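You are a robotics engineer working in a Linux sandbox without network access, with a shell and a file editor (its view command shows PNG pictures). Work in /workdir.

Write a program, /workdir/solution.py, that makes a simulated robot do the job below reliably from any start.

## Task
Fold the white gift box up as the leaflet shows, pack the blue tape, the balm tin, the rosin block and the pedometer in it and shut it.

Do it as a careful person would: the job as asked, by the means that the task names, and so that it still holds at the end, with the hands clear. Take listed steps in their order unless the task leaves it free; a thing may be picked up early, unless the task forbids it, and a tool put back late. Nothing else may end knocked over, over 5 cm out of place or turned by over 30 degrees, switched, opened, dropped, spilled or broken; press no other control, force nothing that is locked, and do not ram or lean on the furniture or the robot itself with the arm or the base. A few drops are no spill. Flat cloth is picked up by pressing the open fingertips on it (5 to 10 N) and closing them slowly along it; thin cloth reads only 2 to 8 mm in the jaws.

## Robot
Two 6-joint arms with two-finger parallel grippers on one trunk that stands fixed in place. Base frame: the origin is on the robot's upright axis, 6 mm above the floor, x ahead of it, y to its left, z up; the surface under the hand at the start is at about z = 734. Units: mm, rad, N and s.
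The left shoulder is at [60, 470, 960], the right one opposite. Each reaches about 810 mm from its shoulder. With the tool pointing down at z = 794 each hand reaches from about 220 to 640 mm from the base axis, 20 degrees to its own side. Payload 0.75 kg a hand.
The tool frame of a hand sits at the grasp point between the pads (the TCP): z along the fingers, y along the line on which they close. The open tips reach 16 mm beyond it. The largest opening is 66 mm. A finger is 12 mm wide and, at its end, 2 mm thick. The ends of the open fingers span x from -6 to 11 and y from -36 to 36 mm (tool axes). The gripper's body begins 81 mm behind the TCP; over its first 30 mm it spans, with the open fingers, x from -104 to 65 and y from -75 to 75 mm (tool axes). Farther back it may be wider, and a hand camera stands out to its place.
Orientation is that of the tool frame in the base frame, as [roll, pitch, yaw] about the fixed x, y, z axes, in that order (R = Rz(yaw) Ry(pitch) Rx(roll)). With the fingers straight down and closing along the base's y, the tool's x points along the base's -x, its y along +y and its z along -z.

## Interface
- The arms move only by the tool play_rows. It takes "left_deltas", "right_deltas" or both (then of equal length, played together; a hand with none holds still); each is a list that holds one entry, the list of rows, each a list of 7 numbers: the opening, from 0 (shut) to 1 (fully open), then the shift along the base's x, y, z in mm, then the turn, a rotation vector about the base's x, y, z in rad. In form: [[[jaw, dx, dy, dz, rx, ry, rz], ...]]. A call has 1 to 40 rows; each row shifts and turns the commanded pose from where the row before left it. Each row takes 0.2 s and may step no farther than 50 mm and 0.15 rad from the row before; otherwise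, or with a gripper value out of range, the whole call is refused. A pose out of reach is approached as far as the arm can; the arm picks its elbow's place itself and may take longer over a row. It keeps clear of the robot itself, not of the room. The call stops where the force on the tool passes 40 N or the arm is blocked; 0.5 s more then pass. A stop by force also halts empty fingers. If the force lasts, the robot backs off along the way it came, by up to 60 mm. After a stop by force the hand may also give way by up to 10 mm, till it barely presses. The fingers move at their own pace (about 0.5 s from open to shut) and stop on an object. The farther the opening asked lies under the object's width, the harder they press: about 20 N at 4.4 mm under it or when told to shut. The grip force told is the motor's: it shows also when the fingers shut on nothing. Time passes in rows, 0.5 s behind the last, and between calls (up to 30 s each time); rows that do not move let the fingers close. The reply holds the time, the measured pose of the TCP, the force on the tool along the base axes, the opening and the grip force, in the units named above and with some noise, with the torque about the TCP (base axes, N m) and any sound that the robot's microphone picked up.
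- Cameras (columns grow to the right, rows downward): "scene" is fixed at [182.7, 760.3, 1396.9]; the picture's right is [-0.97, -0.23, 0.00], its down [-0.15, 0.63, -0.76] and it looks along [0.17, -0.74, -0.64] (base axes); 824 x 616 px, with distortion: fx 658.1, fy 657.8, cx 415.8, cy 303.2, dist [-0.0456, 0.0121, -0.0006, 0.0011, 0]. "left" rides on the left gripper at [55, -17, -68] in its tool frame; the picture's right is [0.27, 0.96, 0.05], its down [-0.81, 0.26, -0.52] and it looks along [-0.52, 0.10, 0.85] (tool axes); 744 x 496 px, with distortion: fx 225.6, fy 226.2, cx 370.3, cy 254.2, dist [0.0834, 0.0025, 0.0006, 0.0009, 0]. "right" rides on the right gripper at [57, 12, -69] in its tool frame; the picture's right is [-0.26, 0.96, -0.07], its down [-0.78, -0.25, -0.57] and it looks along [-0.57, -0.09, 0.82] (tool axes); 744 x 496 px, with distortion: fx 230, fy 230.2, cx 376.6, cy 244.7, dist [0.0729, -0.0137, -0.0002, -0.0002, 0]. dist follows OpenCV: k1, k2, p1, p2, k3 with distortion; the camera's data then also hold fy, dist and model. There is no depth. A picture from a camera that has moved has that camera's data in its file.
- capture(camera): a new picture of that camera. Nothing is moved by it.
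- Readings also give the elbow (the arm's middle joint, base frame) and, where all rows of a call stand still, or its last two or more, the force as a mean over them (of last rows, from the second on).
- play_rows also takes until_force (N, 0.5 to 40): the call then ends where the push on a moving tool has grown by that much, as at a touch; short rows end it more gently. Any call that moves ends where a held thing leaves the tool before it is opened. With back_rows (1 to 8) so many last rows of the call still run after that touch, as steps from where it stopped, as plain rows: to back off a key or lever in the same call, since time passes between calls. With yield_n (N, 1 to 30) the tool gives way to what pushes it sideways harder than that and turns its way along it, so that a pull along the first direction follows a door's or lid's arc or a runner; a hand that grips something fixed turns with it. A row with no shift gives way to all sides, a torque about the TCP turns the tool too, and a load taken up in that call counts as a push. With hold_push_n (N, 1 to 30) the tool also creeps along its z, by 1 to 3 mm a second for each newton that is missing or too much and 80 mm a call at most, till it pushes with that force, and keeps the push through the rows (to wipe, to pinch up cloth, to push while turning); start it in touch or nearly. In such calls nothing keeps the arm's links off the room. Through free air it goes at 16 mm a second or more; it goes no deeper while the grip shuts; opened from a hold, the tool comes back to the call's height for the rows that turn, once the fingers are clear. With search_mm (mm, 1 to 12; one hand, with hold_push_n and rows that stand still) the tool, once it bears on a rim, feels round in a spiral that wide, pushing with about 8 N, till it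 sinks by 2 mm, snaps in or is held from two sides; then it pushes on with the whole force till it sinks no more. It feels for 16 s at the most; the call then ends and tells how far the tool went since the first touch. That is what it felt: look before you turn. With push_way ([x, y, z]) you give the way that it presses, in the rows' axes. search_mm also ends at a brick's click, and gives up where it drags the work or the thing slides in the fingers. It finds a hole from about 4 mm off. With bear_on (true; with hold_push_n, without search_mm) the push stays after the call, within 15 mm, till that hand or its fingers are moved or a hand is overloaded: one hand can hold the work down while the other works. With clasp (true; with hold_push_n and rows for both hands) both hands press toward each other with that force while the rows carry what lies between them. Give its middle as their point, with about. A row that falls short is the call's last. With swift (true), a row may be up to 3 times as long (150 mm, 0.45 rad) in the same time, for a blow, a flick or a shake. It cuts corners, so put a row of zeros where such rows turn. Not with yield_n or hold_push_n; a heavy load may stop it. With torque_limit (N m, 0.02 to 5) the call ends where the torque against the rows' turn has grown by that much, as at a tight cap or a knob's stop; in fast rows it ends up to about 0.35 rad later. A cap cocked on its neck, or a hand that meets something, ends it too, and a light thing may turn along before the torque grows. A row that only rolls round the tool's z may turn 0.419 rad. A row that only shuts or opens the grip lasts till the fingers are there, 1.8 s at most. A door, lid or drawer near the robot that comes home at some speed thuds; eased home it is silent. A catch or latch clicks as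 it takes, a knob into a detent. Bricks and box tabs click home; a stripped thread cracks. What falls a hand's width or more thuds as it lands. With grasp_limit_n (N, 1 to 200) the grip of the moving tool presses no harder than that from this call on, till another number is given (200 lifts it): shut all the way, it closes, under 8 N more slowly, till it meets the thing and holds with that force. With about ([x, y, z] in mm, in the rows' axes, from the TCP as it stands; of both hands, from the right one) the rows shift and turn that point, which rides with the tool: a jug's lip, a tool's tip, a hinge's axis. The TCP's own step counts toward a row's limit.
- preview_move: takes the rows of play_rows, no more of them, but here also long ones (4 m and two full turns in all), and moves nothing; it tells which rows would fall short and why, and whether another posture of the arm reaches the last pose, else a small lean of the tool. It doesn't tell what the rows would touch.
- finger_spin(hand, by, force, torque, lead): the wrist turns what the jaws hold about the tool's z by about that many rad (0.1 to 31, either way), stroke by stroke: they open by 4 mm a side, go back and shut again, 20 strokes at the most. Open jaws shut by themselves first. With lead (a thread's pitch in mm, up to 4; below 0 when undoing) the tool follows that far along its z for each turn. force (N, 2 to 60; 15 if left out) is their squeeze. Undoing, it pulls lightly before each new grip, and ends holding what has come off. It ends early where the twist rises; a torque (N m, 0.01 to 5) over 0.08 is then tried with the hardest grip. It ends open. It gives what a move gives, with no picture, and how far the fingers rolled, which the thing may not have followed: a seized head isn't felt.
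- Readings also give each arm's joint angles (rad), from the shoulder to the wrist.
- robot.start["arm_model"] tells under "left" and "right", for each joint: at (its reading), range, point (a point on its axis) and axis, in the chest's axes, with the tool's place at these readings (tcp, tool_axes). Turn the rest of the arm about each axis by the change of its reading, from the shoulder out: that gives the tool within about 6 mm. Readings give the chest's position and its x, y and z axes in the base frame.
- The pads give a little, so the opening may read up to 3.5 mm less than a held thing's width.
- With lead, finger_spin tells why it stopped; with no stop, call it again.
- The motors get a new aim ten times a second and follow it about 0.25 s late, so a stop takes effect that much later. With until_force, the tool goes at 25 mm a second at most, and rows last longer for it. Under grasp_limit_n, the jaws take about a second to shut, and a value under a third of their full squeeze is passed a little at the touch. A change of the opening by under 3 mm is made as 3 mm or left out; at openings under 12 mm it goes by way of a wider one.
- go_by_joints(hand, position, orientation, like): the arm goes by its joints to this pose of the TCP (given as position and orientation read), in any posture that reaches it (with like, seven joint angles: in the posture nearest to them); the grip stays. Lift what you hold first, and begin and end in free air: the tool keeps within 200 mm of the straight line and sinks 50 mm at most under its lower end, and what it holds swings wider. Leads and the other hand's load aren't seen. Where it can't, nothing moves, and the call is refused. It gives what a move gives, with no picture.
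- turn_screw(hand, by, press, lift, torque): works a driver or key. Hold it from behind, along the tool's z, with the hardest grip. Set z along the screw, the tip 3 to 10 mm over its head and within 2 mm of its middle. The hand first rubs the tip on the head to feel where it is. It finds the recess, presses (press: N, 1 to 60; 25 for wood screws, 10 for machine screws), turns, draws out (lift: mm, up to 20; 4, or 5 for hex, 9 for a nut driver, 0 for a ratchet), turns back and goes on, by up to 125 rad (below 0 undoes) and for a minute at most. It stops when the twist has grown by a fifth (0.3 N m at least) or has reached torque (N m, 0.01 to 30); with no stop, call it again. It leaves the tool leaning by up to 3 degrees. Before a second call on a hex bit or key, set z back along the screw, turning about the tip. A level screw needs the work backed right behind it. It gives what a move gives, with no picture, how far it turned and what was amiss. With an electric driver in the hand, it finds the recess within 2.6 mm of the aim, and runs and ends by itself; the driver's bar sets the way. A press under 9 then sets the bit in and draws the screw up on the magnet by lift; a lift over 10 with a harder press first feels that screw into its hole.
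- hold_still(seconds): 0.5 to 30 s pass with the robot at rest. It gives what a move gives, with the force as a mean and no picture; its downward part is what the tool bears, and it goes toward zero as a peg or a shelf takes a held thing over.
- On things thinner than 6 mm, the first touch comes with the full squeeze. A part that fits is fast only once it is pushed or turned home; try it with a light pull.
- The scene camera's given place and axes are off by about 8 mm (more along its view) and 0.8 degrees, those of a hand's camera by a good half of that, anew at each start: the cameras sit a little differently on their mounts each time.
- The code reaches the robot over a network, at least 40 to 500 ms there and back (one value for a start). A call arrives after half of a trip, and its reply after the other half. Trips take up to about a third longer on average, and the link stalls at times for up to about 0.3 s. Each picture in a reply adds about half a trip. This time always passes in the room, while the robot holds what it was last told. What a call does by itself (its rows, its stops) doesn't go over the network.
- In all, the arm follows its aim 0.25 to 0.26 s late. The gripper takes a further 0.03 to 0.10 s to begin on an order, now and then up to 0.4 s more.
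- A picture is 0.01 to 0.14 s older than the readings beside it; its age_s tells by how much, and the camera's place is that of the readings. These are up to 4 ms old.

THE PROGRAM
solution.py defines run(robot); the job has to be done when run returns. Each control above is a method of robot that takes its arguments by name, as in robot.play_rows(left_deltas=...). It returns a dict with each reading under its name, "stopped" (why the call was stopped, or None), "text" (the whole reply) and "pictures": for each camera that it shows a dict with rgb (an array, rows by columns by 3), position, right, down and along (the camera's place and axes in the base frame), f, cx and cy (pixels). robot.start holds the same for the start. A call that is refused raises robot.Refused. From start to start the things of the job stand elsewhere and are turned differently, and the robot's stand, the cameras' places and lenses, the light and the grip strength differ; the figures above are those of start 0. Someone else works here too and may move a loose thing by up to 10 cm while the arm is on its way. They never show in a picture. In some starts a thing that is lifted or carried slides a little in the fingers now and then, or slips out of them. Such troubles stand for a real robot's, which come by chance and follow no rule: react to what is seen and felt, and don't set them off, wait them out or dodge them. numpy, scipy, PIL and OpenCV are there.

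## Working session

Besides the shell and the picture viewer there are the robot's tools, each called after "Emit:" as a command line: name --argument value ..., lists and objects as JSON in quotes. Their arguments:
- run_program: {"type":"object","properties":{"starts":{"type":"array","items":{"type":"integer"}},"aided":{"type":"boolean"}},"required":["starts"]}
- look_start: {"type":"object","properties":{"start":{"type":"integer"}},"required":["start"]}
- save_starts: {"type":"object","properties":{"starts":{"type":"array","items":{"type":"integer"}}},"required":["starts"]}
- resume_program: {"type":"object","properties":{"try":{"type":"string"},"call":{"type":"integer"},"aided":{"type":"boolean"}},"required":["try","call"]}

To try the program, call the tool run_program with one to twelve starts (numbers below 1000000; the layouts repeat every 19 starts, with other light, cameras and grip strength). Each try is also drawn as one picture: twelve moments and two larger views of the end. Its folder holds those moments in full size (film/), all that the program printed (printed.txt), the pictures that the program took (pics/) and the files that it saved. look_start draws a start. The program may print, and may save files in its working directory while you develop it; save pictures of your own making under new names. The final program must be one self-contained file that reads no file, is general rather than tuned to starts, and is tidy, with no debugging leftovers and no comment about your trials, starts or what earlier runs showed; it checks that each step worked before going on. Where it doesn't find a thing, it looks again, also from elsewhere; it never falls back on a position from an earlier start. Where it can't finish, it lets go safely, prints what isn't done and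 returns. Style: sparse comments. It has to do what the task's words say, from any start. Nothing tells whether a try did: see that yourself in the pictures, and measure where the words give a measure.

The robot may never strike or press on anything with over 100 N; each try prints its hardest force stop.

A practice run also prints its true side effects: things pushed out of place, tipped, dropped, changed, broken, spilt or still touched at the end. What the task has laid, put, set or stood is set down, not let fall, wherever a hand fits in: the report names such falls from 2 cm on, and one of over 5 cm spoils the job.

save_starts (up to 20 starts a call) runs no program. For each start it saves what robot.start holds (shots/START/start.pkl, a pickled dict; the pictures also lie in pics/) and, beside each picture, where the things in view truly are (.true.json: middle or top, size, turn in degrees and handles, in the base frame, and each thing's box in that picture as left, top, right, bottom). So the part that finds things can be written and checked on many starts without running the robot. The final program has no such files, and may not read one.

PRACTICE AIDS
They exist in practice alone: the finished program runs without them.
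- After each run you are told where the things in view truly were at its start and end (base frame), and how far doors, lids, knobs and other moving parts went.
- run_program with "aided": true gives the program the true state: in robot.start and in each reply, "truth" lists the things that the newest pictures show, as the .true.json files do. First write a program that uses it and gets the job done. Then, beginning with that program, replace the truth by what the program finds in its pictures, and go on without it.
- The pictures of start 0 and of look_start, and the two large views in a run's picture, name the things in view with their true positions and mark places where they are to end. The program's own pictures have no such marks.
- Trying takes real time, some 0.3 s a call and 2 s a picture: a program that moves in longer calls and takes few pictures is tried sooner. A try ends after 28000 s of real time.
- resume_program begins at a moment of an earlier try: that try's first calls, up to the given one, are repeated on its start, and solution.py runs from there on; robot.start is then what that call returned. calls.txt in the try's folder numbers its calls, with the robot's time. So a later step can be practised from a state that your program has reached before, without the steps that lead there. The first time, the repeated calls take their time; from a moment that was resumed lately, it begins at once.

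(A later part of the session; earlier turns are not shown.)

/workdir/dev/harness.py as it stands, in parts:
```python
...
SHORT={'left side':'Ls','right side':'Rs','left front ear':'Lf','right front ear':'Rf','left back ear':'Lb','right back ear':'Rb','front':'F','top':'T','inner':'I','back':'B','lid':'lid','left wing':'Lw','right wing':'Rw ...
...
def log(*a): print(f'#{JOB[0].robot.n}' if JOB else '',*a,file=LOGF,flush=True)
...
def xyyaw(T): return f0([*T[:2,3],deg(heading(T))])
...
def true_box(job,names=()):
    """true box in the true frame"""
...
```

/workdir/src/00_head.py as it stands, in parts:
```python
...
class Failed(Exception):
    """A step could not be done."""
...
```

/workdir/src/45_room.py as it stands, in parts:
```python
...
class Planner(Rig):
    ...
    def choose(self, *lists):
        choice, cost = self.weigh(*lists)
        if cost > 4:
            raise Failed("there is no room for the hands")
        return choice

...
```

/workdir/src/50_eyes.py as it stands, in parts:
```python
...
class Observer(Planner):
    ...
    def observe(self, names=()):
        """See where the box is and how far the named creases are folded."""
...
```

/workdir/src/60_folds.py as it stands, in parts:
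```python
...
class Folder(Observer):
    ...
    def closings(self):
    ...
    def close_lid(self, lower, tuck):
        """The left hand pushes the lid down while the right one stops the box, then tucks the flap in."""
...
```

```bash
cd /workdir && cat dev/harness.py dev/build.py; cat dev/exp.py | head -60; cat dev/lib.py
```

```text
import pickle, base64, zlib, io, traceback, time, sys
np.set_printoptions(precision=1,suppress=True,linewidth=200)
SHORT={'left side':'Ls','right side':'Rs','left front ear':'Lf','right front ear':'Rf','left back ear':'Lb','right back ear':'Rb','front':'F','top':'T','inner':'I','back':'B','lid':'lid','left wing':'Lw','right wing':'Rw','flap':'flap'}
LONG={'front wall':'front','wall top':'top','inner wall':'inner','back wall':'back','left lid wing':'left wing','right lid wing':'right wing','lid flap':'flap','':'floor'}
MOCK='MOCK' in globals(); JOB=[]; DATA=[]; BRIEF=[]; LOGF=open('log.txt','w')
f0=lambda v:','.join(f'{x:.0f}' for x in v)
def log(*a): print(f'#{JOB[0].robot.n}' if JOB else '',*a,file=LOGF,flush=True)
def brief(s): BRIEF.append(s); log('>>',s)
def xyyaw(T): return f0([*T[:2,3],deg(heading(T))])
def show(b): return f'({xyyaw(b.place)}) '+' '.join(f'{s}={b.angles[n]:.0f}' for n,s in SHORT.items() if abs(b.angles[n])>1.5)
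class Spy:
    def __init__(s,robot): s.r=robot; s.start=robot.start; s.Refused=robot.Refused; s.n=0; s.keys=set(robot.start)|{'taken'}; s.truth={}; s.raw=None
    def __getattr__(s,k):
        f=getattr(s.r,k)
        def g(**kw):
            s.n+=1
            try: r=f(**kw)
            except s.Refused as e: s.n-=1; log('   ',k,'refused',str(e)[:100]); raise
            if k=='capture': s.truth.update({t['name']:t for t in r.get('truth',[])}); s.raw=r['pictures'][kw['camera']]
            else: s.truth={}
            if k=='play_rows':
                j=JOB[0]; o=''
                for a in j.arms:
                    a.read(r)
                    if a.busy and j.box:
                        R=j.box.place; p=apply(inv(R),a.at[:3,3])
                        o+=f" {a.name[0]}({f0(p[:2])},{p[2]:.1f})e({f0(p-apply(inv(R),a.target[:3,3]))})w{a.width:.0f}F({f0(a.push@R[:3,:3])}){norm(r[a.name+'_wrist_force']):.0f}"
                if o: log('      ',o)
            for l in r['text'].splitlines():
                if k!='capture' and l.split(':')[0] not in s.keys and 'allow a turn' not in l and 'stops so far' not in l and '_mean ' not in l: log('   [',l[:150],']')
            return r
        return g
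class Pk(pickle.Pickler):
    def persistent_id(s,o):
        if isinstance(o,Spy): return 'spy'
        if isinstance(o,type) and o.__module__==Spy.__module__: return o.__name__
def true_box(job,names=()):
    """true box in the true frame"""
    spy=job.robot
    for more in (0,1):
        b=Box(np.eye(4),getattr(job,'tb',job.box).angles); got=[]; seen=set()
        for t in spy.truth.values():
            n=LONG.get(t['name'][15:],t['name'][15:])
            if t['name'].startswith('white gift box') and n in PANELS: b.angles[n]=t.get('now',0); seen.add(n); got+=[(n,t['centre'])]*(n not in ('lid','flap','left wing','right wing'))
        if more or (len(got)>3 and set(names)<=seen): break
        spy.capture(camera='scene')
    if len(got)<3: return None
    def mid(n):
        o=np.array(PANELS[n][3]); return np.r_[(o.min(0)+o.max(0))/2,0]-Y*1.5*(n=='inner')
    P=np.array([apply(b.frame(n),mid(n)) for n,_ in got]); Q=np.array([c for _,c in got]); p,q=P-P.mean(0),Q-Q.mean(0)
    R=rot(Z*np.arctan2(np.cross(p,q)[:,2].sum(),(p*q)[:,:2].sum())); b.place=pose(R,Q.mean(0)-R@P.mean(0)); b.place[2,3]=job.box.place[2,3]
    b.seen=seen; job.tb=b; return b
def wrap(cls,name):
    def deco(f):
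        old=getattr(cls,name); setattr(cls,name,lambda *a,**k:f(old,*a,**k))
    return deco
AIDED=lambda j:'truth' in j.robot.start or bool(j.robot.truth)
@wrap(Observer,'picture')
def _(old,j,arm=None):
    v=old(j,arm); v.raw={**j.robot.raw,'rgb':int(np.asarray(j.robot.raw['rgb']).sum())}; return v
@wrap(View,'calibrate')
def _(old,v,*a): v.cal=a; old(v,*a)
def tracked(old,j,views,names,kind,tr):
    if MOCK: return j.box
    t0=time.process_time(); est=None if OPT.get('truth')=='only' else old(); t0=time.process_time()-t0
    tb=true_box(j,names) if AIDED(j) else None
    if tb:
        if getattr(j,'regauge',True): j.gauge=j.box.place@inv(tb.place); j.regauge=False; log('gauge',j.box.place[:2,3]-tb.place[:2,3],deg(heading(j.gauge)).round(1))
        tb=Box(j.gauge@tb.place,{n:tb.angles[n] if n in tb.seen else (est or j.box).angles[n] for n in PANELS})
    DATA.append(dict(n=j.robot.n,kind=kind,prior=Box(j.box.place,j.box.angles).__dict__,names=list(names),true=tb and tb.__dict__.copy(),est=est and est.__dict__.copy(),views=[(v.raw,v.cal) for v in views]))
    o=f'{kind} '+(show(tb or est) if tb or est else 'LOST')
    if tb and 'only'!=OPT.get('truth'):
        o+=' | LOST' if not est else f' | err {est.place[:2,3]-tb.place[:2,3]} {deg(heading(est.place)-heading(tb.place)):.1f} '+' '.join(f'{s}{est.angles[n]-tb.angles[n]:+.0f}' for n,s in SHORT.items() if abs(est.angles[n]-tb.angles[n])>2.5)
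    log(o,'q',*getattr(tr,'q',''))
    return (tb or est or j.box) if OPT.get('truth') else est
@wrap(Tracker,'search')
def _(old,t): return tracked(lambda:old(t),JOB[0],t.views,t.names,'see',t)
@wrap(Tracker,'follow')
def _(old,t): return tracked(lambda:old(t),JOB[0],t.views,(),'  glance',t)
if MOCK: Tracker.__init__=lambda t,v,tab,prior,names=():t.__dict__.update(views=v,names=names)
@wrap(Observer,'calibrate')
def _(old,j,arm):
    v=old(j,arm); j.regauge=True; log('calibrated',arm.name,len(v),len(j.survey.sightings),arm.offset*1000,arm.mount[3:],f'z {j.survey.z:.1f} rms {np.sqrt(np.mean(j.survey.misses**2)):.2f}',np.array(j.survey.places)); return v
def why(j,os,cost):
    s=f'cost {cost:.2f}'
    for o in os:
        m=np.minimum(o.q-o.arm.limits[:,0],o.arm.limits[:,1]-o.q).min(0)
        s+=f' | {o.arm.name[0]} j{m.argmin()} {m.min():.2f} room {j.room(o.balls):.0f} '+str([a for a in o.path.args if not isinstance(a,np.ndarray)]).replace(' ','')
    return s+(f' | apart {clearance(os[0].balls,os[1].balls):.0f}' if len(os)>1 else '')
@wrap(Planner,'choose')
def _(old,j,*lists):
    os,cost=j.weigh(*lists); name=os[0].path.func.__qualname__.split('.')[1]
    if name!='watch' or cost>1.5: log('=====',name,why(j,os,cost))
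    if name not in ('watch','touch'): BRIEF.append(name.split('_')[0][:5]+(f'({cost:.1f})' if cost>1.5 else ''))
    if cost>4: raise Failed('no room')
    return os
@wrap(Job,'station')
def _(old,j,*a):
    t0=time.process_time(); r=old(j,*a); brief(f'[{xyyaw(r[0])} c{r[1]:.1f}]'); log(f'{time.process_time()-t0:.0f}s'); return r
@wrap(Job,'let_go')
def _(old,j):
    e=sys.exc_info()[1]; brief(f'!#{j.robot.n} {str(e)[:75]}!'); log(' > '.join(f'{t.name}' for t in traceback.extract_tb(e.__traceback__))); old(j)
@wrap(Job,'observe')
def _(old,j,*a):
    if sys._getframe(2).f_code.co_name in ('fold','pack','shut'): checkpoint(j)
    old(j,*a)
@wrap(Good,'find')
def _(old,g,view,z):
    T=old(g,view,z); t=JOB[0].robot.truth.get(g.name); log('   ',g.name,T is not None and xyyaw(T),t and f0([*t['centre'],t['yaw'],t['tilt']])); return T
@wrap(Observer,'find_tray')
def _(old,j):
    old(j); t=j.robot.truth.get('gift goods tray'); log('tray',xyyaw(j.tray),t and f0([*t['centre'],t['yaw']]))
def checkpoint(job):
    if MOCK: return
    with open(f'ck_{job.robot.n}.pkl','wb') as f:
        b=io.BytesIO(); Pk(b).dump((job,job.robot.n)); f.write(zlib.compress(b.getvalue()))
Table.__getstate__=lambda t:{**t.__dict__,'to_edge':t.to_edge.round().astype('f4'),'to_things':np.minimum(t.to_things,80).round().astype('f4')}
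def run(robot):
    spy=Spy(robot)
    if STATE:
        class Up(pickle.Unpickler):
            def persistent_load(s,k): return spy if k=='spy' else globals()[k]
        job,spy.n=Up(io.BytesIO(zlib.decompress(base64.b64decode(STATE)))).load()
    else: job=Job(spy); job.stage='find_blank'
    JOB.append(job); stages=list(Job.STAGES)
    try:
        if 'exp' in OPT: globals()[OPT['exp']](job)
        for job.stage in stages[stages.index(job.stage):stages.index(OPT.get('to',stages[-1]))+1]:
            log('########',job.stage); getattr(job,job.stage)()
        for a in job.arms: job.park(a)
        brief('DONE')
    except Exception as e:
        brief(f'FAIL #{spy.n} '+'>'.join(f'{t.name}:{t.lineno}' for t in traceback.extract_tb(e.__traceback__)[1:] if t.name not in ('_','<lambda>'))+' '+repr(e)[:100])
    print(' '.join(BRIEF)[-900:]); pickle.dump(DATA,open('data.pkl','wb'))
import sys, glob, base64, zlib, os
a=sys.argv[1:]
src=''.join(open(f).read() for f in sorted(glob.glob('/workdir/src/*.py')))
if a[:1]!=['final']:
    o=dict(x.split('=') for x in a); st='None'
    if 'from' in o:
        run,n=o['from'].split(':'); st=repr(base64.b64encode(open(f'/workdir/runs/{run}/ck_{n}.pkl','rb').read())); print('resume',f'runs/{run}','call',n)
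    src+=f'\nSTATE={st}\nOPT={o!r}\n'+open('/workdir/dev/harness.py').read()
    if 'exp' in o: src+=open('/workdir/dev/exp.py').read()
compile(src,'solution.py','exec')
open('/workdir/solution.py','w').write(src)
def e1(j):
    views=[View(p,dict(zip(HANDS,j.arms)).get(n)) for n,p in j.robot.start['pictures'].items()]
    look=j.look
    j.look=lambda arm=None:(views.append(look(arm)),views[-1])[1]
    j.find_blank()
    for arm in j.arms:
        ok=[]
        for T in j.viewpoints(arm,6):
            j.goto(arm,T,OPEN); ok.append(int(j.sight_blank(arm)))
        for spin in (120,-30):
            j.goto(arm,tool((350,250*arm.side,j.table+290),spin*arm.side),OPEN); ok.append(int(j.sight_blank(arm)))
        print(ok,arm.offset*1000,arm.mount)
    j.look()
    print(j.survey.z,j.survey.places,np.sqrt(np.mean(j.survey.misses**2)))
    del j.look
    pickle.dump(dict(box=j.box.place,views=[dict(rgb=cv2.imencode('.png',v.rgb.round().astype(np.uint8))[1],focal=v.focal,centre=v.centre,dist=v.dist,name=v.arm.name if v.arm else 'scene',camera=j.survey.camera(v.arm,v.q if v.arm else None)) for v in views]),open('views.pkl','wb'))
    arm=j.right
    def tray():
        t=[t for t in j.robot.capture(camera='right').get('truth',[dict(name='tray',centre=(330,-230,0),yaw=0,tilt=0)]) if 'tray' in t['name']][0]; print(t['centre'],t['yaw'],t['tilt']); return level(*t['centre'][:2],j.table,rad(t['yaw']))
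    if 'MOCK' not in globals() and tray()[1,3]<-120: return
    for d in (-150,120):
        T=tray(); way=Y*np.sign(d); u=way@T[:3,:3]; tips=[]
        for s in (-22,22):
            line=np.cross(u,Z)*s-np.arange(150)[:,None]*u
            tips.append(apply(T,line[(abs(line[:,:2])<(85,100)).all(1)][-1]))
        a=tips[1]-tips[0]; p=np.mean(tips,0)+Z*4
        o=j.choose([Option(arm,[(tool(p+way*k,deg(np.arctan2(a[1],a[0]))+sp)@pose(rot(Y*rad(l))),norm(a)) for k in (-18,abs(d)-6)],(l/60)**2) for sp in (90,-90) for l in (0,-15,15)])
        j.approach(arm,*o.stops[0],50,0); j.work(arm,o.stops[1],step=6); j.work(arm,shift(*(-way*10))@arm.target); j.leave(arm,120)
    tray()
import glob, pickle, numpy as np
exec(''.join(open(f).read() for f in sorted(glob.glob('/workdir/src/*.py'))))
np.set_printoptions(precision=1,suppress=True,linewidth=200)
def start(s): return pickle.load(open(f'/workdir/shots/{s}/start.pkl','rb'))
import json
def truth(s):
    tr={}
    for f in glob.glob(f'/workdir/shots/{s}/pics/*.true.json'):
        for t in json.load(open(f))['things']: tr[t['name']]=t
    tr.setdefault('gift goods tray',dict(centre=[503,-223,tr['white gift box']['centre'][2]+4],yaw=0))
    return tr
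def views(run):
    d=pickle.load(open(f'/workdir/runs/{run}/views.pkl','rb')); o=[]
    for v in d['views']:
        w=View.__new__(View); w.__dict__.update(v); w.rgb=cv2.imdecode(v['rgb'],1).astype(np.float32); w.red=w.rgb[...,0]; o.append(w)
    return d['box'],o
def calibrated(run):
    B,vs=views(run); col={}
    for v in vs:
        a,b=(v.at(v.rgb,apply(B,BLANK[0]+BLANK[2]*o)) for o in (-8,12)); lit=(a[:,0]>1.15*b[:,0])&(b[:,1]>70)
        col.setdefault(v.name,[]).extend(zip(a[lit],b[lit]))
    for v in vs: p=np.array(col[v.name]); v.calibrate(v.camera,*np.median(p/p[...,1:2],0))
    return B,vs
def drawmap(t,extra=()):
    im=np.zeros((*t.SIZE,3),np.uint8); im[t.to_edge>0]=(90,160,90); im[t.to_things<0]=(220,220,220)
    px=lambda P:np.int32((P[:,:2]-t.CORNER)/t.CELL)[:,::-1].copy()
    if t.tray is not None: cv2.polylines(im,[px(apply(t.tray,rim(TRAY,12,0)[0]))],True,(0,255,255))
    for P in extra: cv2.polylines(im,[px(P)],True,(0,0,255))
    return im[::-1,::-1]
OUT=np.insert(np.array(HALF_OUTLINE),2,0,1); OUT=np.vstack([OUT,OUT[::-1]*(-1,1,1)])
import io, zlib, os
def load_ck(f):
    class Up(pickle.Unpickler):
        def persistent_load(s,k): return None if k=='spy' else globals()[k]
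    return Up(io.BytesIO(zlib.decompress(open(f,'rb').read()))).load()[0]
def table_of(s):
    fs=[f for f in glob.glob('/workdir/runs/*/ck_[0-9]*.pkl') if int(f.split('start')[1].split('/')[0])%19==s%19]
    if fs: return load_ck(max(fs)).table
    B,vs=calibrated(f'060_start{s}'); return Table(vs,B)
import functools
@functools.lru_cache(None)
def sums(run):
    f=f'/workdir/runs/{run}/sums.pkl'
    if not os.path.exists(f): pickle.dump({int(cv2.imread(p).sum()):p for p in glob.glob(f'/workdir/runs/{run}/pics/*.png')},open(f,'wb'))
    return pickle.load(open(f,'rb'))
def mkbox(d): return d and Box(d['place'],d['angles'])
def records(run):
    out=[]
    for r in pickle.load(open(f'/workdir/runs/{run}/data.pkl','rb')):
        r.update(run=run,prior=mkbox(r['prior']),true=mkbox(r['true']),est=mkbox(r['est']),kind=r['kind'].strip()); out.append(r)
    return out
def rviews(r):
    vs=[]
    for raw,cal in r['views']:
        f=sums(r['run'])[raw['rgb']]; v=View({**raw,'rgb':cv2.imread(f)[...,::-1]}); v.calibrate(*cal); v.file=f; vs.append(v)
    return vs
SHORT={'left side':'Ls','right side':'Rs','left front ear':'Lf','right front ear':'Rf','left back ear':'Lb','right back ear':'Rb','front':'F','top':'T','inner':'I','back':'B','lid':'lid','left wing':'Lw','right wing':'Rw','flap':'flap'}
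def show(b): return ' '.join(f'{s}={b.angles[n]:.0f}' for n,s in SHORT.items() if abs(b.angles[n])>1.5)
def wire(im,v,box,col,sc=1):
    for n in PANELS:
        o=np.insert(np.array(PANELS[n][3],float),2,0,1); P=np.vstack([np.linspace(a,b,8) for a,b in zip(o,np.roll(o,-1,0))])
        cv2.polylines(im,[np.int32((v.pixels(apply(box.frame(n),P))+.5)*sc*16-8)],True,col,1,cv2.LINE_AA,4)
def picture(v,sc=1):
    return cv2.resize((255*np.clip(v.colour[...,::-1]/255,0,1)**0.7).astype(np.uint8),None,fx=sc,fy=sc)
def sheet(ims,cols,out='/workdir/tmp/a.png'):
    ims=list(ims)
    while len(ims)%cols: ims.append(ims[0]*0)
    cv2.imwrite(out,np.vstack([np.hstack(ims[i:i+cols]) for i in range(0,len(ims),cols)]))
def run_view(run,f,job=None):
    job=job or load_ck(max(glob.glob(f'/workdir/runs/{run}/ck_*.pkl'),key=lambda s:int(s.split('_')[-1][:-4])))
    f=f if '/' in f else f'/workdir/runs/{run}/pics/{f}.png'; d=json.load(open(f[:-3]+'json')); arm=getattr(job,f[:-4].split('_')[-1])
    v=View({**d,'rgb':cv2.imread(f)[...,::-1]},arm); v.q=arm.ik(camera_pose(d)@inv(arm.bracket)); return job.survey.calibrated(v)
```

```bash
cd /workdir && cat old/exp_ctx5.py | tail -70; grep -n "shut" runs/062_start0/log.txt; sed -n '/######## shut/,$p' runs/062_start0/log.txt | head -70
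```

```text
    j.work(arm,*[P(t,232,w.k) for t in (120,105,90,75,60,45)],P(45,275,w.k),step=10); j.leave(arm); j.leave(h.arm); j.box.angles.update(back=45,lid=16); T_(j,'rest')


def wing(j,arm,name,to=125):
    true_box(j); flap=name=='flap'; s=1 if name[0]=='r' else -1
    P=lambda t,k: astride(posed(j,back=j.box.angles['back']-flap*np.interp(t,(to*0.6,to),(0,j.box.angles['back']-16))).crease(name),t,26,k)
    cones=[(c,0) for c in (60,75,90,105,120)] if flap else [(90-s*(90-c),-32*s) for c in (35,40)]
    ks=[(sp,*c) for sp in (0,180) for c in cones]; lid=j.box.balls([n for n in ('lid','flap','left wing','right wing') if n!=name])
    w,h=j.choose([Option(arm,[(P(0,k)[0]@shift(0,0,-55),36)]+[P(t,k) for t in np.linspace(0,to,7)],0,(),k=k) for k in ks],holds(j,j.other(arm),[(0,0),(0,-30)],j.box.balls())); hold(j,h); true_box(j)
    T=P(0,w.k)[0]; j.goto(arm,T@shift(0,0,-55),36); arm.busy=True; j.move(arm,T); j.settle(arm); j.grip(arm,0)
    j.work(arm,*[P(t,w.k) for t in np.linspace(0,to-20,9)]); T_(j,to-20,arm.name); j.work(arm,P(to,w.k)); T_(j,to,arm.name); T_(j,to)
    j.robot.hold_still(seconds=8); j.work(arm,*[P(t,w.k) for t in (to-15,to-30,to*0.62)],step=5); j.grip(arm,20); j.work(arm,arm.target@shift(0,0,-55),step=12); j.sync(arm)
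    j.box.angles[name]=to*0.59; j.leave(arm,5); j.leave(h.arm); T_(j,'rest',arm.name)


def carry(j,arm,x,y,yaw):
    b=true_box(j); to=level(x,y,b.place[2,3],rad(yaw))
    w=j.choose([Option(arm,[(B@tool((0,-83,28),sp),36) for B in (b.place,to)]) for sp in (0,180)]); (A,_),(B,_)=w.stops
    j.approach(arm,A,36,50,0); j.grip(arm,0); j.work(arm,B,step=6); j.grip(arm,36); j.leave(arm); j.box.place=to; T_(j,'carried')


def posed(j,**a): return Box(j.box.place,{**j.box.angles,**a})


def pack(j,arm):
    for name,spot in (('rosin block',(35,35)),('balm tin',(-35,35)),('blue tape',(35,-33)),('pedometer',(-35,-33))):
        true_box(j); tr={t['name']:t for t in j.robot.capture(camera='right').get('truth',[])+j.robot.capture(camera='scene').get('truth',[])}
        t=tr.get(name,dict(centre=(330,-230,748),yaw=0,size=(45,55,20))); p=apply(j.gauge,t['centre'])*(1,1,0)+Z*(j.table+11); w=t['size'][0]
        sp=[t['yaw']+90+k for k in (0,180)] if name[0] in 'rp' else [dict(bl=60,ba=80)[name[:2]]+k for k in (0,180)]
        o=j.choose([Option(arm,[(tool(p,a)@pose(rot(Y*l)),66),(j.box.place@tool((*spot,8.5),b)@pose(rot(Y*l)),w)],l*l,smooth=False) for a in sp for b in (0,90,180,-90) for l in rad([0,-15,15,-25,25,-35,35])]); (A,_),(B,_)=o.stops
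        j.approach(arm,A,66,50,0); j.grip(arm,0)
        j.move(arm,shift(0,0,65)@A); j.swing(arm,[arm.joints(pose(arm.fk(o.q[0]+(o.q[1]-o.q[0])*t+arm.offset)[:3,:3],blend(A,B,t)[:3,3]+Z*68)) for t in np.linspace(0.1,1,8)],0); j.move(arm,shift(0,0,10)@B); j.settle(arm); j.work(arm,B); j.grip(arm,w+10); j.leave(arm,70)


def shut(j):
    L,R=j.arms; b=true_box(j); b0,l0=b.angles['back'],b.angles['lid']
    def P(back,lid,r,k,off=0):
        lean=np.interp(back+lid,(40,90,150,180),(70,50,25,10)); off+=6*abs(np.sin(rad(180-back-lid-lean)))
        p=apply(inv(j.box.place)@posed(j,back=back,lid=lid).frame('lid'),(0,134.4+r,-1.5-off))
        return j.box.place@tool(p,k[0],(k[1],lean)),0
    path=[(b0,l0,150,25),(b0+10,l0,150,0),(60,15,130,0),(75,20,90,0),(85,25,50,0),(90,35,45,0),(90,50,45,0),(90,64,45,0)]
    S=lambda y,z,k:(j.box.place@tool((0,y-6*np.cos(rad(k[2])),z-6*np.sin(rad(k[2]))),k[0],(k[1],-k[2])),0)
    F=lambda lid,flap,k:S(*apply(inv(j.box.place)@posed(j,back=90,lid=lid,flap=flap).frame('flap'),(0,297.5+20,-1.5))[1:],k)
    w,h=j.choose([Option(L,[P(*s[:3],k,s[3]) for s in path],(k[1]/60)**2,k=k) for k in product((0,180),(0,-15,15,-30))],
      [Option(R,[S(-88,44,k),F(64,60,k),F(80,104,k)],(k[1]/60)**2,k=k) for k in product((0,180),(0,-15,15,-30),(28,38,45,55))])
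    j.approach(R,*S(-96,44,h.k),40,0); j.work(R,S(-89,44,h.k))
    j.goto(L,*P(*path[0][:3],w.k,50)); L.busy=True
    j.work(L,*[P(*s[:3],w.k,s[3])+(-Z*4*(s[1]>30),) for s in path],step=5); T_(j,'down')
    j.work(R,S(-105,44,h.k),S(-105,120,h.k),F(64,45,h.k),step=8); T_(j,'there')
    for lid,fl in ((64,73),(66,90),(70,104),(75,108),(80,108)):
        j.play({L:L.line([P(90,lid,45,w.k)+(-Z*7,)],1),R:R.line([F(lid,fl,h.k)+(Y*4*(fl>80),)],3)},False); T_(j,(lid,fl))
    j.work(R,S(-100,72,h.k)); T_(j,'clear'); j.work(L,P(90,90,45,w.k)+(-Z*10,)); T_(j,90)
    j.work(R,S(-100,85,h.k),S(-56,85,h.k),S(-56,56,h.k),S(-56,56,h.k)+(-Z*15,),step=5); T_(j,'press'); j.robot.hold_still(seconds=15)
    j.leave(L); T_(j,'one'); j.leave(R); j.box.angles.update(back=90,lid=90); j.park(L); j.robot.hold_still(seconds=25); T_(j,'rest',only='B lid flap Lw Rw')


def astride(C,t,r,k,w=0):
    T=pose(np.c_[-X,Z,Y],(-r,k[2],0))@pose(rot(Y*rad(-k[1]))@rot(Z*rad(k[0])))
    return C@turn(vec(0,0,0),Y,t)@T,w


def squeeze(j,arm,name,to=163):
    th=true_box(j).angles[name]; s=1 if name[0]=='r' else -1
    def Q(t,k,r=26,more=0): return astride(j.box.crease(name),t/2-90,-r*np.sin(rad(t/2)),k,2*r*np.cos(rad(t/2))+3+more)
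    w,h=j.choose([Option(arm,[(Q(th,k)[0]@shift(0,0,-55),60)]+[Q(t,k) for t in (th,100,130,to)],((abs(k[1]-90)-45)/60)**2,k=k) for k in product((0,180),[90-s*(90-c) for c in (28,38,50,65,80)],(-10*s,))],holds(j,j.other(arm),[(0,0),(0,-30)],j.box.balls())); hold(j,h); true_box(j)
    T,jaw=Q(th,w.k,more=16); j.goto(arm,T@shift(0,0,-55),jaw); arm.busy=True; j.move(arm,T); j.settle(arm); T_(j,'astride',arm.name)
    for ts in ((th,100,120),(140,155,to)): j.work(arm,*[Q(t,w.k) for t in ts],step=2); T_(j,ts[-1],arm.name)
    j.robot.hold_still(seconds=8); j.work(arm,Q(130,w.k),Q(90,w.k,more=10)); j.work(arm,arm.target@shift(0,0,-55),step=12); j.box.angles[name]=to*0.59
    j.leave(arm,5); j.leave(h.arm); T_(j,'rest',arm.name)

167:#660 ######## shut
241:#761 >> FAIL #761 shut:1871 Failed('the lid would not stay shut')
#660 ######## shut
#665 see (380,3,19) Ls=90 Rs=91 Lf=90 Rf=90 Lb=85 Rb=96 F=89 T=92 I=87 B=26 lid=10 Lw=89 Rw=88 flap=73 | err [ 1.9 -0.2] 0.3  q 681 738
#665 ===== closings cost 1.07 | l j2 0.04 room 25 [0,15] | r j1 0.38 room 58 [0,0,48] | apart 109
#667   glance (380,3,19) Ls=90 Rs=90 Lf=90 Rf=90 Lb=85 Rb=96 F=89 T=92 I=87 B=26 lid=11 Lw=89 Rw=88 flap=73 | err [0.2 0.7] 0.3  q 124 137
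#668         r(0,-99,42.5)e(0,-0,0)w0F(-0,-1,-1)14
#669         r(2,-90,42.0)e(2,-1,-0)w0F(-1,-0,-0)10
#670         r(2,-90,42.0)e(2,-0,-0)w0F(-1,-1,0)9
#671         r(2,-90,42.0)e(2,-0,-0)w0F(-1,-1,0)9
#672         l(-1,143,160.5)e(-1,96,91)w0F(-127,-286,-271)12 r(2,-90,42.0)e(2,-0,-0)w0F(-1,-1,0)10
#673         l(1,49,66.2)e(1,2,-3)w0F(-1,-2,-3)16 r(2,-90,42.0)e(2,-0,-0)w0F(-1,-1,0)8
#674         l(2,49,66.0)e(2,2,-3)w0F(-2,-2,-2)17 r(1,-84,114.9)e(1,-1,0)w0F(1,3,-1)14
#675         l(0,51,63.0)e(0,4,-6)w0F(-1,-1,-3)7 r(1,-79,103.9)e(1,-1,-1)w0F(1,2,-0)15
#676         l(-0,51,61.4)e(-0,5,-6)w0F(-1,-1,-3)15 r(1,-73,96.4)e(1,1,2)w0F(1,3,-1)15
#677         l(0,51,58.6)e(0,6,-7)w0F(-2,-2,-3)20 r(3,-73,84.5)e(3,-4,1)w0F(2,8,-2)15
#678         l(1,49,58.1)e(1,6,-4)w0F(-2,-3,-6)26 r(5,-72,81.4)e(5,-2,12)w0F(3,11,-9)28
#679         l(1,48,53.0)e(1,5,-5)w0F(-1,-1,-4)19 r(4,-74,60.1)e(4,-3,4)w0F(2,8,-5)18
#680         l(1,47,53.3)e(1,4,-5)w0F(-0,-1,-4)16 r(0,-100,71.2)e(0,-0,-1)w0F(-0,-0,1)18
#681         l(1,44,52.1)e(1,3,2)w0F(-2,-1,-12)27 r(0,-100,71.2)e(0,-0,-1)w0F(-0,-0,1)18
#683         l(1,44,52.0)e(1,2,2)w0F(-1,-2,-12)22 r(1,-100,111.0)e(1,-0,-1)w0F(1,0,0)9
#685         l(1,43,107.0)e(1,1,-3)w0F(-0,-0,2)9
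#691 see (383,-0,18) Ls=90 Rs=91 Lf=90 Rf=90 Lb=85 Rb=89 F=89 T=92 I=87 B=53 lid=53 Lw=88 Rw=88 flap=53 | err [ 1.5 -0.1] 0.5 Rb+7 flap+37 q 629 723
#691 ===== closings cost 0.57 | l j2 0.41 room 81 [0,15] | r j1 0.38 room 58 [0,0,48] | apart 109
#693   glance (382,-0,19) Ls=90 Rs=90 Lf=90 Rf=90 Lb=85 Rb=88 F=89 T=92 I=87 B=53 lid=53 Lw=88 Rw=88 flap=53 | err [0.4 0.7] 0.2  q 112 115
#694         r(0,-99,41.9)e(0,-0,-0)w0F(-1,-1,-0)15
#695         r(1,-90,42.7)e(1,-1,1)w0F(1,2,-1)15
#696         r(1,-90,42.7)e(1,-1,1)w0F(1,2,-1)15
#697         r(1,-90,42.7)e(1,-1,1)w0F(1,2,-1)15
#698         l(1,50,65.4)e(1,3,-4)w0F(-1,-1,-2)17 r(2,-93,41.8)e(2,-3,-0)w0F(1,5,-2)15
#699         l(1,50,65.3)e(1,3,-4)w0F(-1,-2,-2)16 r(-0,-84,114.4)e(-0,-1,-0)w0F(-0,2,0)14
#700         l(-1,52,62.1)e(-1,5,-7)w0F(-1,-1,-3)7 r(0,-79,104.4)e(0,-1,-0)w0F(0,2,-0)14
#701         l(-1,51,60.1)e(-1,5,-8)w0F(-1,1,-1)16 r(0,-72,95.4)e(0,2,1)w0F(0,1,-0)16
#702         l(-2,50,58.4)e(-2,5,-7)w0F(-0,0,-2)16 r(1,-67,86.0)e(1,2,3)w0F(1,2,-1)14
#703         l(-1,47,55.5)e(-1,4,-6)w0F(-0,-0,-3)17 r(1,-68,72.0)e(1,2,2)w0F(0,1,-1)12
#704         l(-1,47,52.9)e(-1,4,-5)w0F(-1,-0,-3)18 r(2,-68,61.4)e(2,3,6)w0F(0,1,-3)13
#705         l(-1,47,52.8)e(-1,4,-5)w0F(-1,-0,-3)17 r(0,-101,71.3)e(0,-1,-1)w0F(1,1,-0)18
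#706         l(-1,44,51.7)e(-1,3,1)w0F(0,-0,-11)27 r(0,-101,71.2)e(0,-1,-1)w0F(1,1,-0)19
#708         l(-0,44,51.6)e(-0,2,1)w0F(0,-0,-11)19 r(1,-101,111.3)e(1,-1,-1)w0F(-0,1,0)9
#710         l(1,42,107.9)e(1,1,-2)w0F(-1,-0,2)8
#716 see (386,-9,18) Ls=90 Rs=91 Lf=90 Rf=90 Lb=85 Rb=89 F=89 T=92 I=88 B=53 lid=53 Lw=88 Rw=88 flap=53 | err [1.8 0.3] 0.2 flap+37 q 619 712
#716 ===== closings cost 0.55 | l j2 0.44 room 85 [0,15] | r j1 0.38 room 58 [0,0,48] | apart 109
#718   glance (386,-9,18) Ls=90 Rs=90 Lf=90 Rf=90 Lb=86 Rb=88 F=89 T=92 I=88 B=53 lid=53 Lw=88 Rw=88 flap=53 | err [0.7 0.6] 0.1  q 113 116
#719         r(-0,-100,41.4)e(-0,-1,-1)w0F(-1,0,0)15
#720         r(0,-89,42.3)e(0,0,0)w0F(1,1,-1)15
#721         r(0,-89,42.3)e(0,0,0)w0F(1,1,-1)15
#722         r(0,-89,42.3)e(0,0,0)w0F(1,1,-1)15
#723         l(1,50,66.0)e(1,3,-3)w0F(-2,-2,-3)18 r(1,-92,41.4)e(1,-3,-1)w0F(1,4,-1)15
#724         l(1,50,65.9)e(1,3,-3)w0F(-1,-1,-2)14 r(-0,-84,114.6)e(-0,-1,-0)w0F(0,1,-0)15
#725         l(-1,52,63.5)e(-1,5,-6)w0F(-2,-2,-4)5 r(-0,-79,104.9)e(-0,-1,0)w0F(0,1,-1)14
#726         l(-2,50,60.6)e(-2,4,-7)w0F(-0,-1,-2)16 r(0,-71,95.6)e(0,3,2)w0F(1,2,0)14
#727         l(-1,50,58.6)e(-1,5,-7)w0F(-1,-1,-3)18 r(1,-70,85.2)e(1,-1,2)w0F(1,6,-2)17
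#728         l(-1,49,55.6)e(-1,5,-6)w0F(-1,1,-2)17 r(1,-69,71.3)e(1,1,2)w0F(1,3,-1)13
#729         l(-1,46,53.0)e(-1,3,-5)w0F(0,1,-3)11 r(1,-69,60.8)e(1,3,5)w0F(1,2,-2)16
#730         l(-1,46,52.9)e(-1,3,-5)w0F(0,1,-3)11 r(-0,-100,71.2)e(-0,-0,-1)w0F(-0,-1,0)18
#731         l(-1,44,52.0)e(-1,3,2)w0F(-2,-2,-11)25 r(-0,-100,71.2)e(-0,-0,-1)w0F(-0,-1,0)18
#733         l(-0,44,52.0)e(-0,2,2)w0F(-1,-2,-11)21 r(1,-102,111.3)e(1,-2,-1)w0F(1,3,-0)8
#735         l(-0,42,108.6)e(-0,-0,-2)w0F(-1,-0,1)7
#741 see (390,-13,18) Ls=90 Rs=91 Lf=90 Rf=90 Lb=86 Rb=89 F=89 T=92 I=88 B=52 lid=53 Lw=88 Rw=88 flap=53 | err [ 1.8 -0.3] 0.5 flap+37 q 609 718
#741 ===== closings cost 0.52 | l j2 0.46 room 90 [0,15] | r j1 0.38 room 58 [0,0,48] | apart 109
#743   glance (390,-13,18) Ls=90 Rs=90 Lf=90 Rf=90 Lb=86 Rb=88 F=89 T=92 I=88 B=53 lid=53 Lw=88 Rw=88 flap=53 | err [0.5 0.4] 0.3  q 113 117
#744         r(1,-100,41.7)e(1,-1,-0)w0F(0,1,-0)12
#745         r(0,-90,41.8)e(0,-1,-0)w0F(1,2,-0)15
#746         r(0,-90,41.8)e(0,-1,-0)w0F(1,2,-0)15
#747         r(0,-90,41.8)e(0,-1,-0)w0F(1,2,-0)14
#748         l(1,50,66.3)e(1,3,-3)w0F(-2,-4,-4)17 r(1,-92,41.3)e(1,-3,-1)w0F(1,4,-1)14
#749         l(0,50,66.3)e(0,3,-3)w0F(-2,-4,-3)18 r(1,-82,114.6)e(1,1,-0)w0F(-1,-2,0)15
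#750         l(-2,53,61.7)e(-2,6,-7)w0F(-1,-3,-3)7 r(1,-78,104.8)e(1,-0,0)w0F(-0,-0,-0)13
#751         l(-2,51,60.8)e(-2,5,-7)w0F(-1,-1,-3)17 r(0,-72,96.1)e(0,2,2)w0F(1,2,-1)15
#752         l(-2,50,58.2)e(-2,4,-7)w0F(-1,-2,-3)18 r(0,-66,85.7)e(0,3,2)w0F(0,1,-0)16
#753         l(-2,48,55.3)e(-2,4,-7)w0F(-0,1,-2)17 r(-0,-67,72.1)e(-0,3,3)w0F(0,-0,-0)11
#754         l(-2,47,53.2)e(-2,4,-5)w0F(-0,0,-3)18 r(3,-67,61.9)e(3,4,6)w0F(-2,-1,-2)8
```

```bash
cd /workdir && cat src/20_view.py src/40_survey.py src/42_table.py src/43_goods.py; cat dev/p; ls runs | tail -30
```

```text
# ---------------------------------------------------------------- pictures

def camera_pose(picture):
    axes = np.column_stack([picture["right"], picture["down"], picture["along"]])
    return pose(Rotation.from_matrix(axes).as_matrix(), picture["position"])


class View:
    """One picture, with the joints of the arm that took it."""

    def __init__(self, picture, arm=None):
        self.rgb = cv2.GaussianBlur(np.asarray(picture["rgb"], np.float32), (0, 0), 0.7)
        self.red = self.rgb[..., 0]
        self.focal = vec(picture["f"], picture.get("fy", picture["f"]))
        self.centre = vec(picture["cx"], picture["cy"])
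        self.dist = np.asarray(picture.get("dist", np.zeros(5)), float)
        self.arm, self.q = arm, arm and arm.q

    def calibrate(self, camera, white, table):
        """Set the camera's pose, take out its colour cast, and mark what is table and what is white."""
        self.camera, self.eye = camera, camera[:3, 3]
        self.colour = self.rgb * (white.mean() / white).astype(np.float32)
        self.light = self.colour.max(-1)
        self.tint, green = tint(self.colour), tint(table / white * 200)
        smooth = cv2.GaussianBlur(self.tint, (0, 0), 1)
        self.green = (smooth @ green / (green @ green)).astype(np.float32)
        plain = (abs(smooth @ unit(green[::-1] * (1, -1))) < 0.16) & (self.light > 50)
        self.table = plain & (self.green > 0.6) & (self.green < 2.6)
        self.white = plain & (abs(self.green) < 0.45)

    def pixels(self, P):
        return self.project(apply(inv(self.camera), P))

    def at(self, image, P):
        """The image's values where the points show, and 0 for those out of view."""
        uv = np.round(self.pixels(P)).astype(int)
        inside = np.clip(uv, 0, np.subtract(image.shape[1::-1], 1))
        return (image[inside[..., 1], inside[..., 0]].T * (uv == inside).all(-1).T).T

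    def project(self, P):
        k1, k2, p1, p2, k3 = self.dist
        flat = P[..., :2] / np.maximum(P[..., 2:], 1e-3)
        x, y = np.moveaxis(flat, -1, 0)
        r2 = x * x + y * y
        k = 1 + r2 * (k1 + r2 * (k2 + r2 * k3))
        bent = np.stack([x * k + 2 * p1 * x * y + p2 * (r2 + 2 * x * x),
                         y * k + p1 * (r2 + 2 * y * y) + 2 * p2 * x * y], -1)
        return np.where(r2[..., None] < 4, bent, np.clip(flat, -20, 20) * 2) * self.focal + self.centre

    def rays(self, uv):
        bent = (np.asarray(uv, float).reshape(-1, 1, 2) - self.centre) / self.focal
        flat = cv2.undistortPointsIter(bent, np.eye(3), self.dist, None, None, (cv2.TERM_CRITERIA_COUNT, 20, 0))
        return unit(np.insert(flat[:, 0], 2, 1, 1)) @ self.camera[:3, :3].T


def tint(rgb):
    return np.log((rgb[..., 1:] + 2) / (rgb[..., :1] + 2))


def sample(image, uv):
    return ndimage.map_coordinates(image, [uv[..., 1], uv[..., 0]], order=1, cval=np.nan)


def edge_normals(view, P, along, outward):
    uv = view.project(P)
    n = unit(view.project(P + 0.1 * along) - uv)[:, ::-1] * [-1, 1]
    return uv, n * np.sign((n * (view.project(P + 0.1 * outward) - uv)).sum(1))[:, None]


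def peaks(rows, k):
    """The peak of each row over the offsets k, favouring the middle: whether there is one, where, and its height."""
    j = (rows * np.exp(-0.5 * (k / k[-1]) ** 2)).argmax(1)
    a, b, c = (rows[np.arange(len(j)), np.clip(j + i, 0, len(k) - 1)] for i in (-1, 0, 1))
    return (j > 0) & (j < len(k) - 1), k[j] + np.clip(0.25 * (c - a) / np.maximum(2 * b - a - c, 1e-3), -0.75, 0.75), b


def seek_edges(image, uv, n, reach, darkest=0):
    """The steepest fall in brightness along each normal: found, and where."""
    k = np.arange(-reach - 1, reach + 1.01, 0.5)
    v = sample(image, uv[:, None] + n[:, None] * k[:, None])
    lit = cv2.erode((v > darkest).astype(np.uint8), np.ones((1, 15), np.uint8))[:, 2:-2]
    found, at, fall = peaks(np.nan_to_num(v[:, :-4] - v[:, 4:]) * lit, k[2:-2])
    return found & (fall > 16), uv + n * at[:, None]


def edge_points(segments, spacing):
    """Points, and directions there, spread along line segments."""
    points, along = [], []
    for a, b in segments:
        n = int(norm(b - a) / spacing)
        for t in (np.arange(n) + 0.5) / max(n, 1):
            points.append(a + (b - a) * t)
            along.append(unit(b - a))
    return np.array(points), np.array(along)


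def solve(miss, x, spread, soft, rounds=3):
    """Robust least squares with a prior of the given spread around zero. Gives x, misses and Jacobian."""
    for _ in range(rounds):
        r = miss(x)
        J = np.column_stack([miss(x + step) - r for step in np.diag(spread * 1e-3)]) * 1e3
        w = 1 / (soft ** 2 + r ** 2)
        x = x - spread * np.linalg.solve(J.T * w @ J + np.eye(len(x)), J.T @ (w * r) + x / spread)
    return x, miss(x), J / spread


def fit_edges(view, image, T, edges, reaches, spread, darkest=0):
    """Refine T, a rigid shape's pose in the camera. Also gives the fit's weights and the points that agree."""
    P, along, outward = edges
    x = np.zeros(6)
    for reach in reaches:
        M = twist(x) @ T
        uv, n = edge_normals(view, apply(M, P), along @ M[:3, :3].T, outward @ M[:3, :3].T)
        ok, seen = seek_edges(image, uv, n, reach, darkest)

        def miss(x):
            return ((view.project(apply(twist(x) @ T, P[ok])) - seen[ok]) * n[ok]).sum(1)

        x, r, J = solve(miss, x, spread, max(reach / 5, 0.6))
    ok[ok] = close = abs(r) < 0.9
    return twist(x) @ T, J[close].T @ J[close], ok


# ---------------------------------------------------------------- calibration

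class Survey:
    """Calibrates joints and cameras against pictures of the flat blank and touches on it."""

    ARM_SPREAD = np.r_[[0.03] * 3, [0.06] * 3, [0.007] * 3, 4, 4, 6]
    SCENE_SPREAD = np.r_[[0.015] * 3, 10, 10, 20]
    PLAY = np.diag(vec(0.002, 0.002, 0.002, 0.5, 0.5, 0.4) ** 2)

    def __init__(self, rig):
        self.arms = rig.arms
        self.scene_given = camera_pose(rig.robot.start["pictures"]["scene"])
        self.scene = self.scene_given
        self.places, self.sightings, self.touches = [], [], {}
        self.z, self.colours = 742.0, {}

    @property
    def box(self):
        x, y, yaw = self.places[-1]
        return level(x, y, self.z, yaw)

    def camera(self, arm, q=None):
        if arm is None:
            return self.scene
        return arm.fk((arm.q if q is None else q) + arm.offset) @ arm.bracket @ twist(arm.mount)

    def new_place(self, T):
        self.places.append(vec(T[0, 3], T[1, 3], heading(T)))

    def add(self, view, T, weights):
        cov = np.linalg.inv(weights / 4 + np.eye(6) * 1e-6) + self.PLAY
        self.sightings.append((view.arm, view.q, len(self.places) - 1, inv(T), np.linalg.cholesky(np.linalg.inv(cov)).T))
        self.adjust()
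        view.camera = inv(T)
        card, table = (view.at(view.rgb, BLANK[0] + BLANK[2] * out) for out in (-8, 12))
        lit = (card[:, 0] > 1.15 * table[:, 0]) & (table[:, 1] > 70)
        self.colours[view.arm] = self.colours.get(view.arm, []) + list(zip(card[lit][::9], table[lit][::9]))

    def calibrated(self, view):
        pairs = np.array(self.colours[view.arm])
        view.calibrate(self.camera(view.arm, view.q), *np.median(pairs / pairs[..., 1:2], axis=0))
        return view

    def adjust(self):
        places, z = np.array(self.places), self.z

        def miss(x):
            for arm, part in zip(self.arms, x[:24].reshape(2, 12)):
                arm.offset, arm.mount = part[:6], part[6:]
            self.scene = self.scene_given @ twist(x[24:30])
            self.z = z + x[30]
            self.places = list(places + x[31:].reshape(-1, 3))
            boxes = [level(p[0], p[1], self.z, p[2]) for p in self.places]
            seen = [W @ untwist(inv(self.camera(arm, q)) @ boxes[i] @ T) for arm, q, i, T, W in self.sightings]
            tips = [arm.fk(q + arm.offset) for arm, q in self.touches.items()]
            felt = [(apply(T, lowest_corner(T))[2] - self.z - CARD / 2) / 0.3 for T in tips]
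            return np.concatenate(seen + [felt])

        x = np.concatenate([np.r_[a.offset, a.mount] for a in self.arms]
                           + [untwist(inv(self.scene_given) @ self.scene), np.zeros(1 + places.size)])
        spread = np.r_[self.ARM_SPREAD, self.ARM_SPREAD, self.SCENE_SPREAD, 20, [50, 50, 0.2] * len(places)]
        for soft in (12, 4, 1.5):
            x, self.misses, _ = solve(miss, x, spread * 1.5, soft, 2)



# ---------------------------------------------------------------- the table

TRAY = vec(85, 100)
TRAY_FLOOR, TRAY_HEIGHT = 4.0, 10.0


def outside(P, half, radius=0.0):
    """Signed distance from a rounded rectangle around the origin."""
    d = abs(P[..., :2]) - half + radius
    return norm(np.maximum(d, 0)) + np.minimum(d.max(-1), 0) - radius


def rim(half, radius, z, spacing=4.0):
    """Points around a rounded rectangle, with the directions along it and outward."""
    turns = [(k + t) * np.pi / 2 for k in range(4) for t in np.linspace(1e-3, 1 - 1e-3, int(radius / spacing) + 2)]
    out = np.c_[np.cos(turns), np.sin(turns)]
    corners = np.insert(np.sign(out) * (half - radius) + out * radius, 2, z, 1)
    P, along = edge_points(zip(corners, np.roll(corners, -1, 0)), spacing)
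    return P, along, np.cross(along, Z)


def largest(mask):
    labels, _ = ndimage.label(mask)
    return labels == np.bincount(labels.ravel(), minlength=2)[1:].argmax() + 1


class Table:
    """A map of the table top from many pictures: where it is bare, and where the tray and the leaflet stand."""

    CELL, CORNER, SIZE = 5.0, vec(60, -700), (170, 300)

    def __init__(self, views, blank):
        self.z = blank[2, 3] - CARD / 2
        self.cells = cells = np.insert(np.moveaxis(np.indices(self.SIZE), 0, -1) * self.CELL + self.CORNER, 2, self.z, -1)
        bare, white, dark = self.census(views)
        under = cKDTree(Box(blank).balls()[:, :3]).query(cells)[0] < 22
        self.tray = self.match_tray(dark & ~under, bare, 0)
        if self.tray is not None:
            under |= outside(apply(inv(self.tray), cells), TRAY) < 14
        hull = cv2.convexHull(cv2.findNonZero(largest(bare | under).astype(np.uint8) * bare))
        top = cv2.fillConvexPoly(np.zeros(self.SIZE, np.uint8), hull, 1) > 0
        taken = ndimage.binary_opening(top & ~bare & ~under, iterations=2)
        self.to_edge, self.to_things = self.depth(top), self.depth(~taken)
        self.leaflet = self.leaning_sheet(cells[largest(taken & white)])

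    def depth(self, mask):
        return (ndimage.distance_transform_edt(mask) - ndimage.distance_transform_edt(~mask)) * self.CELL

    def read(self, field, P):
        return ndimage.map_coordinates(field, ((P[:, :2] - self.CORNER) / self.CELL).T, order=1, mode="nearest")

    def shows_in(self, view):
        """The pixels where there is nothing but the table behind the box."""
        rows, columns = np.indices(view.light.shape)[:, 4::8, 4::8]
        rays = view.rays(np.stack([columns, rows], -1))
        P = view.eye + rays * (self.z - view.eye[2]) / np.minimum(rays[:, 2:], -0.01)
        room = self.read(np.minimum(self.to_edge - 30, self.to_things), P).reshape(rows.shape)
        return cv2.resize(room, view.light.shape[::-1]) > 5

    def census(self, views):
        green, white, seen = np.zeros((3, *self.SIZE))
        for view in views:
            steep = unit(view.eye - self.cells)[..., 2] > 0.3
            green += view.at(ndimage.binary_erosion(view.table), self.cells) * steep
            white += view.at(view.white & (view.light > 110), self.cells) * steep
            seen += (view.at(view.light, self.cells) > 0) * steep
        bare = ndimage.median_filter(green > 0.25 * white, 3)
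        return bare, white > 0, ~bare & (white < 0.25 * seen)

    def find_tray(self, views, near):
        bare, _, dark = self.census(views)
        return self.match_tray(dark & (norm(self.cells - near[:3, 3]) < 330) & (self.to_edge > 0), bare, heading(near))

    def match_tray(self, dark, bare, about):
        around = np.insert(np.moveaxis(np.indices((65, 65)) - 32, 0, -1) * self.CELL, 2, 0, -1)
        image, best = dark.astype(np.float32) - bare, []
        for yaw in about + rad(np.arange(-90, 90, 2)):
            d = outside(around @ rot(Z * yaw), TRAY, 12)
            inner, ring = d < 0, (d > 0) & (d < 25)
            score = cv2.filter2D(image, -1, inner / inner.sum() - ring / ring.sum())
            cell = np.unravel_index(score.argmax(), self.SIZE)
            best.append((score[cell], *(np.multiply(cell, self.CELL) + self.CORNER), self.z, yaw))
        return level(*max(best)[1:]) if max(best)[0] > 1.45 else None

    def leaning_sheet(self, foot):
        """Balls on a sheet that leans back from the near edge of its footprint."""
        if len(foot) < 200:
            return np.zeros((0, 4))
        depths = np.array([foot @ rot(Z * yaw)[0] for yaw in rad(np.arange(-44, 45, 2))])
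        depths -= np.percentile(depths, 1, axis=1)[:, None]
        depth = depths[(depths < 12).sum(1).argmax()]
        return np.insert(foot + np.outer(depth * 1.8, Z), 3, 4, 1)[depth < 160][::7]



# ---------------------------------------------------------------- the goods

class Good:
    """A thing to pack: the range of its hue, and the half sizes, corner radius and heights of its coloured part."""

    def __init__(self, name, hues, half, radius, heights, width):
        self.name, self.hues, self.half, self.radius, self.heights = name, hues, vec(*half), radius, heights
        self.width, self.round = width, radius > 10
        self.place, self.packed = None, False

    def outlines(self, view):
        hue, saturation, light = cv2.split(cv2.cvtColor(view.colour, cv2.COLOR_RGB2HSV))
        low, high = self.hues
        for least in (0.22, 0.4, 0.65):
            mask = ((hue - low) % 360 < high - low) & (saturation > least) & (saturation * light > 24)
            mask = cv2.morphologyEx(mask.astype(np.uint8), cv2.MORPH_CLOSE, np.ones((3, 3)))
            for contour in cv2.findContours(mask, cv2.RETR_LIST, cv2.CHAIN_APPROX_NONE)[0]:
                hull = cv2.convexHull(contour)[:, 0]
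                if cv2.contourArea(contour, True) < -100 and (hull > 0).all() and (hull + 1 < mask.shape[::-1]).all():
                    yield np.vstack([np.linspace(a, b, int(norm(b - a) / 2) + 1, endpoint=False)
                                     for a, b in zip(hull, np.roll(hull, 1, 0))])

    def find(self, view, z):
        """The place on the plane at height z where a patch of its colour has its outline, or None."""
        fits = [(1.4, None)]
        for outline in self.outlines(view):
            rays = view.rays(outline)
            if rays[:, 2].max() > -0.45:
                continue
            P = np.array([view.eye + rays * (z + h - view.eye[2]) / rays[:, 2:] for h in self.heights])
            middle = shift(*P.mean((0, 1))[:2], z)

            def miss(x):
                return outside(apply(inv(middle @ level(*x[:2], 0, x[2])), P), self.half, self.radius).min(0) - x[3]

            for yaw in (0,) if self.round else (-1, 0, 1):
                x, r, _ = solve(miss, vec(0, 0, yaw, 0), vec(20, 20, 2, 0.3), 1.5, 8)
                fits.append((abs(r).mean() + abs(x[3]) / 3, middle @ level(*x[:2], 0, x[2])))
        return min(fits, key=lambda fit: fit[0])[1]

    def distance(self, P):
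        return outside(apply(inv(self.place), P), self.half, self.radius) - (self.width / 2 - self.half[0])


def all_goods():
    return [Good("rosin block", (-5, 45), (22.5, 27.5), 1, (0, 10, 20), 45),
            Good("balm tin", (95, 165), (21.5, 21.5), 21.5, (20,), 49),
            Good("blue tape", (195, 240), (22.5, 22.5), 22.5, (0, 10, 20), 45),
            Good("pedometer", (250, 305), (20, 27), 4, (0, 9, 18), 40)]
#!/usr/bin/env bash
cd /workdir/dev && (echo "from ed import *"; cat) | python3 -
042_start0
043_start0
044_start0
045_start0
046_start0
047_start0
048_start0
049_start0
050_start0
051_start0
052_start0
053_start0
054_start0
055_start0
056_start0
057_start0
058_start0
059_start0
060_start15
060_start18
060_start5
060_start6
060_start8
061_start0
061_start13
061_start14
061_start18
061_start5
061_start6
062_start0
```

```bash
cd /workdir && mv dev/exp.py old/exp_ctx6.py && cat > dev/exp.py <<'E'
def spy_on(j,only='B lid flap Lw Rw F'):
    play=j.play
    def p(*a,**k):
        play(*a,**k); T_(j,only)
    j.play=p
def T_(j,only='B lid flap Lw Rw F'):
    j.robot.capture(camera='scene'); j.robot.capture(camera='right')
    b=true_box(j); log('   TRUE',b and (xyyaw(j.gauge@b.place),' '.join(f'{s}={b.angles[n]:.0f}'+'?'*(n not in b.seen) for n,s in SHORT.items() if s in only.split())))
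def e1(j):
    j.observe(('back','lid')); spy_on(j)
    j.close_lid(*j.choose(*j.closings())); del j.play
    raise Failed('end')
E
python3 dev/build.py truth=1 from=062_start0:660 exp=e1
```

```text
resume runs/062_start0 call 660
```

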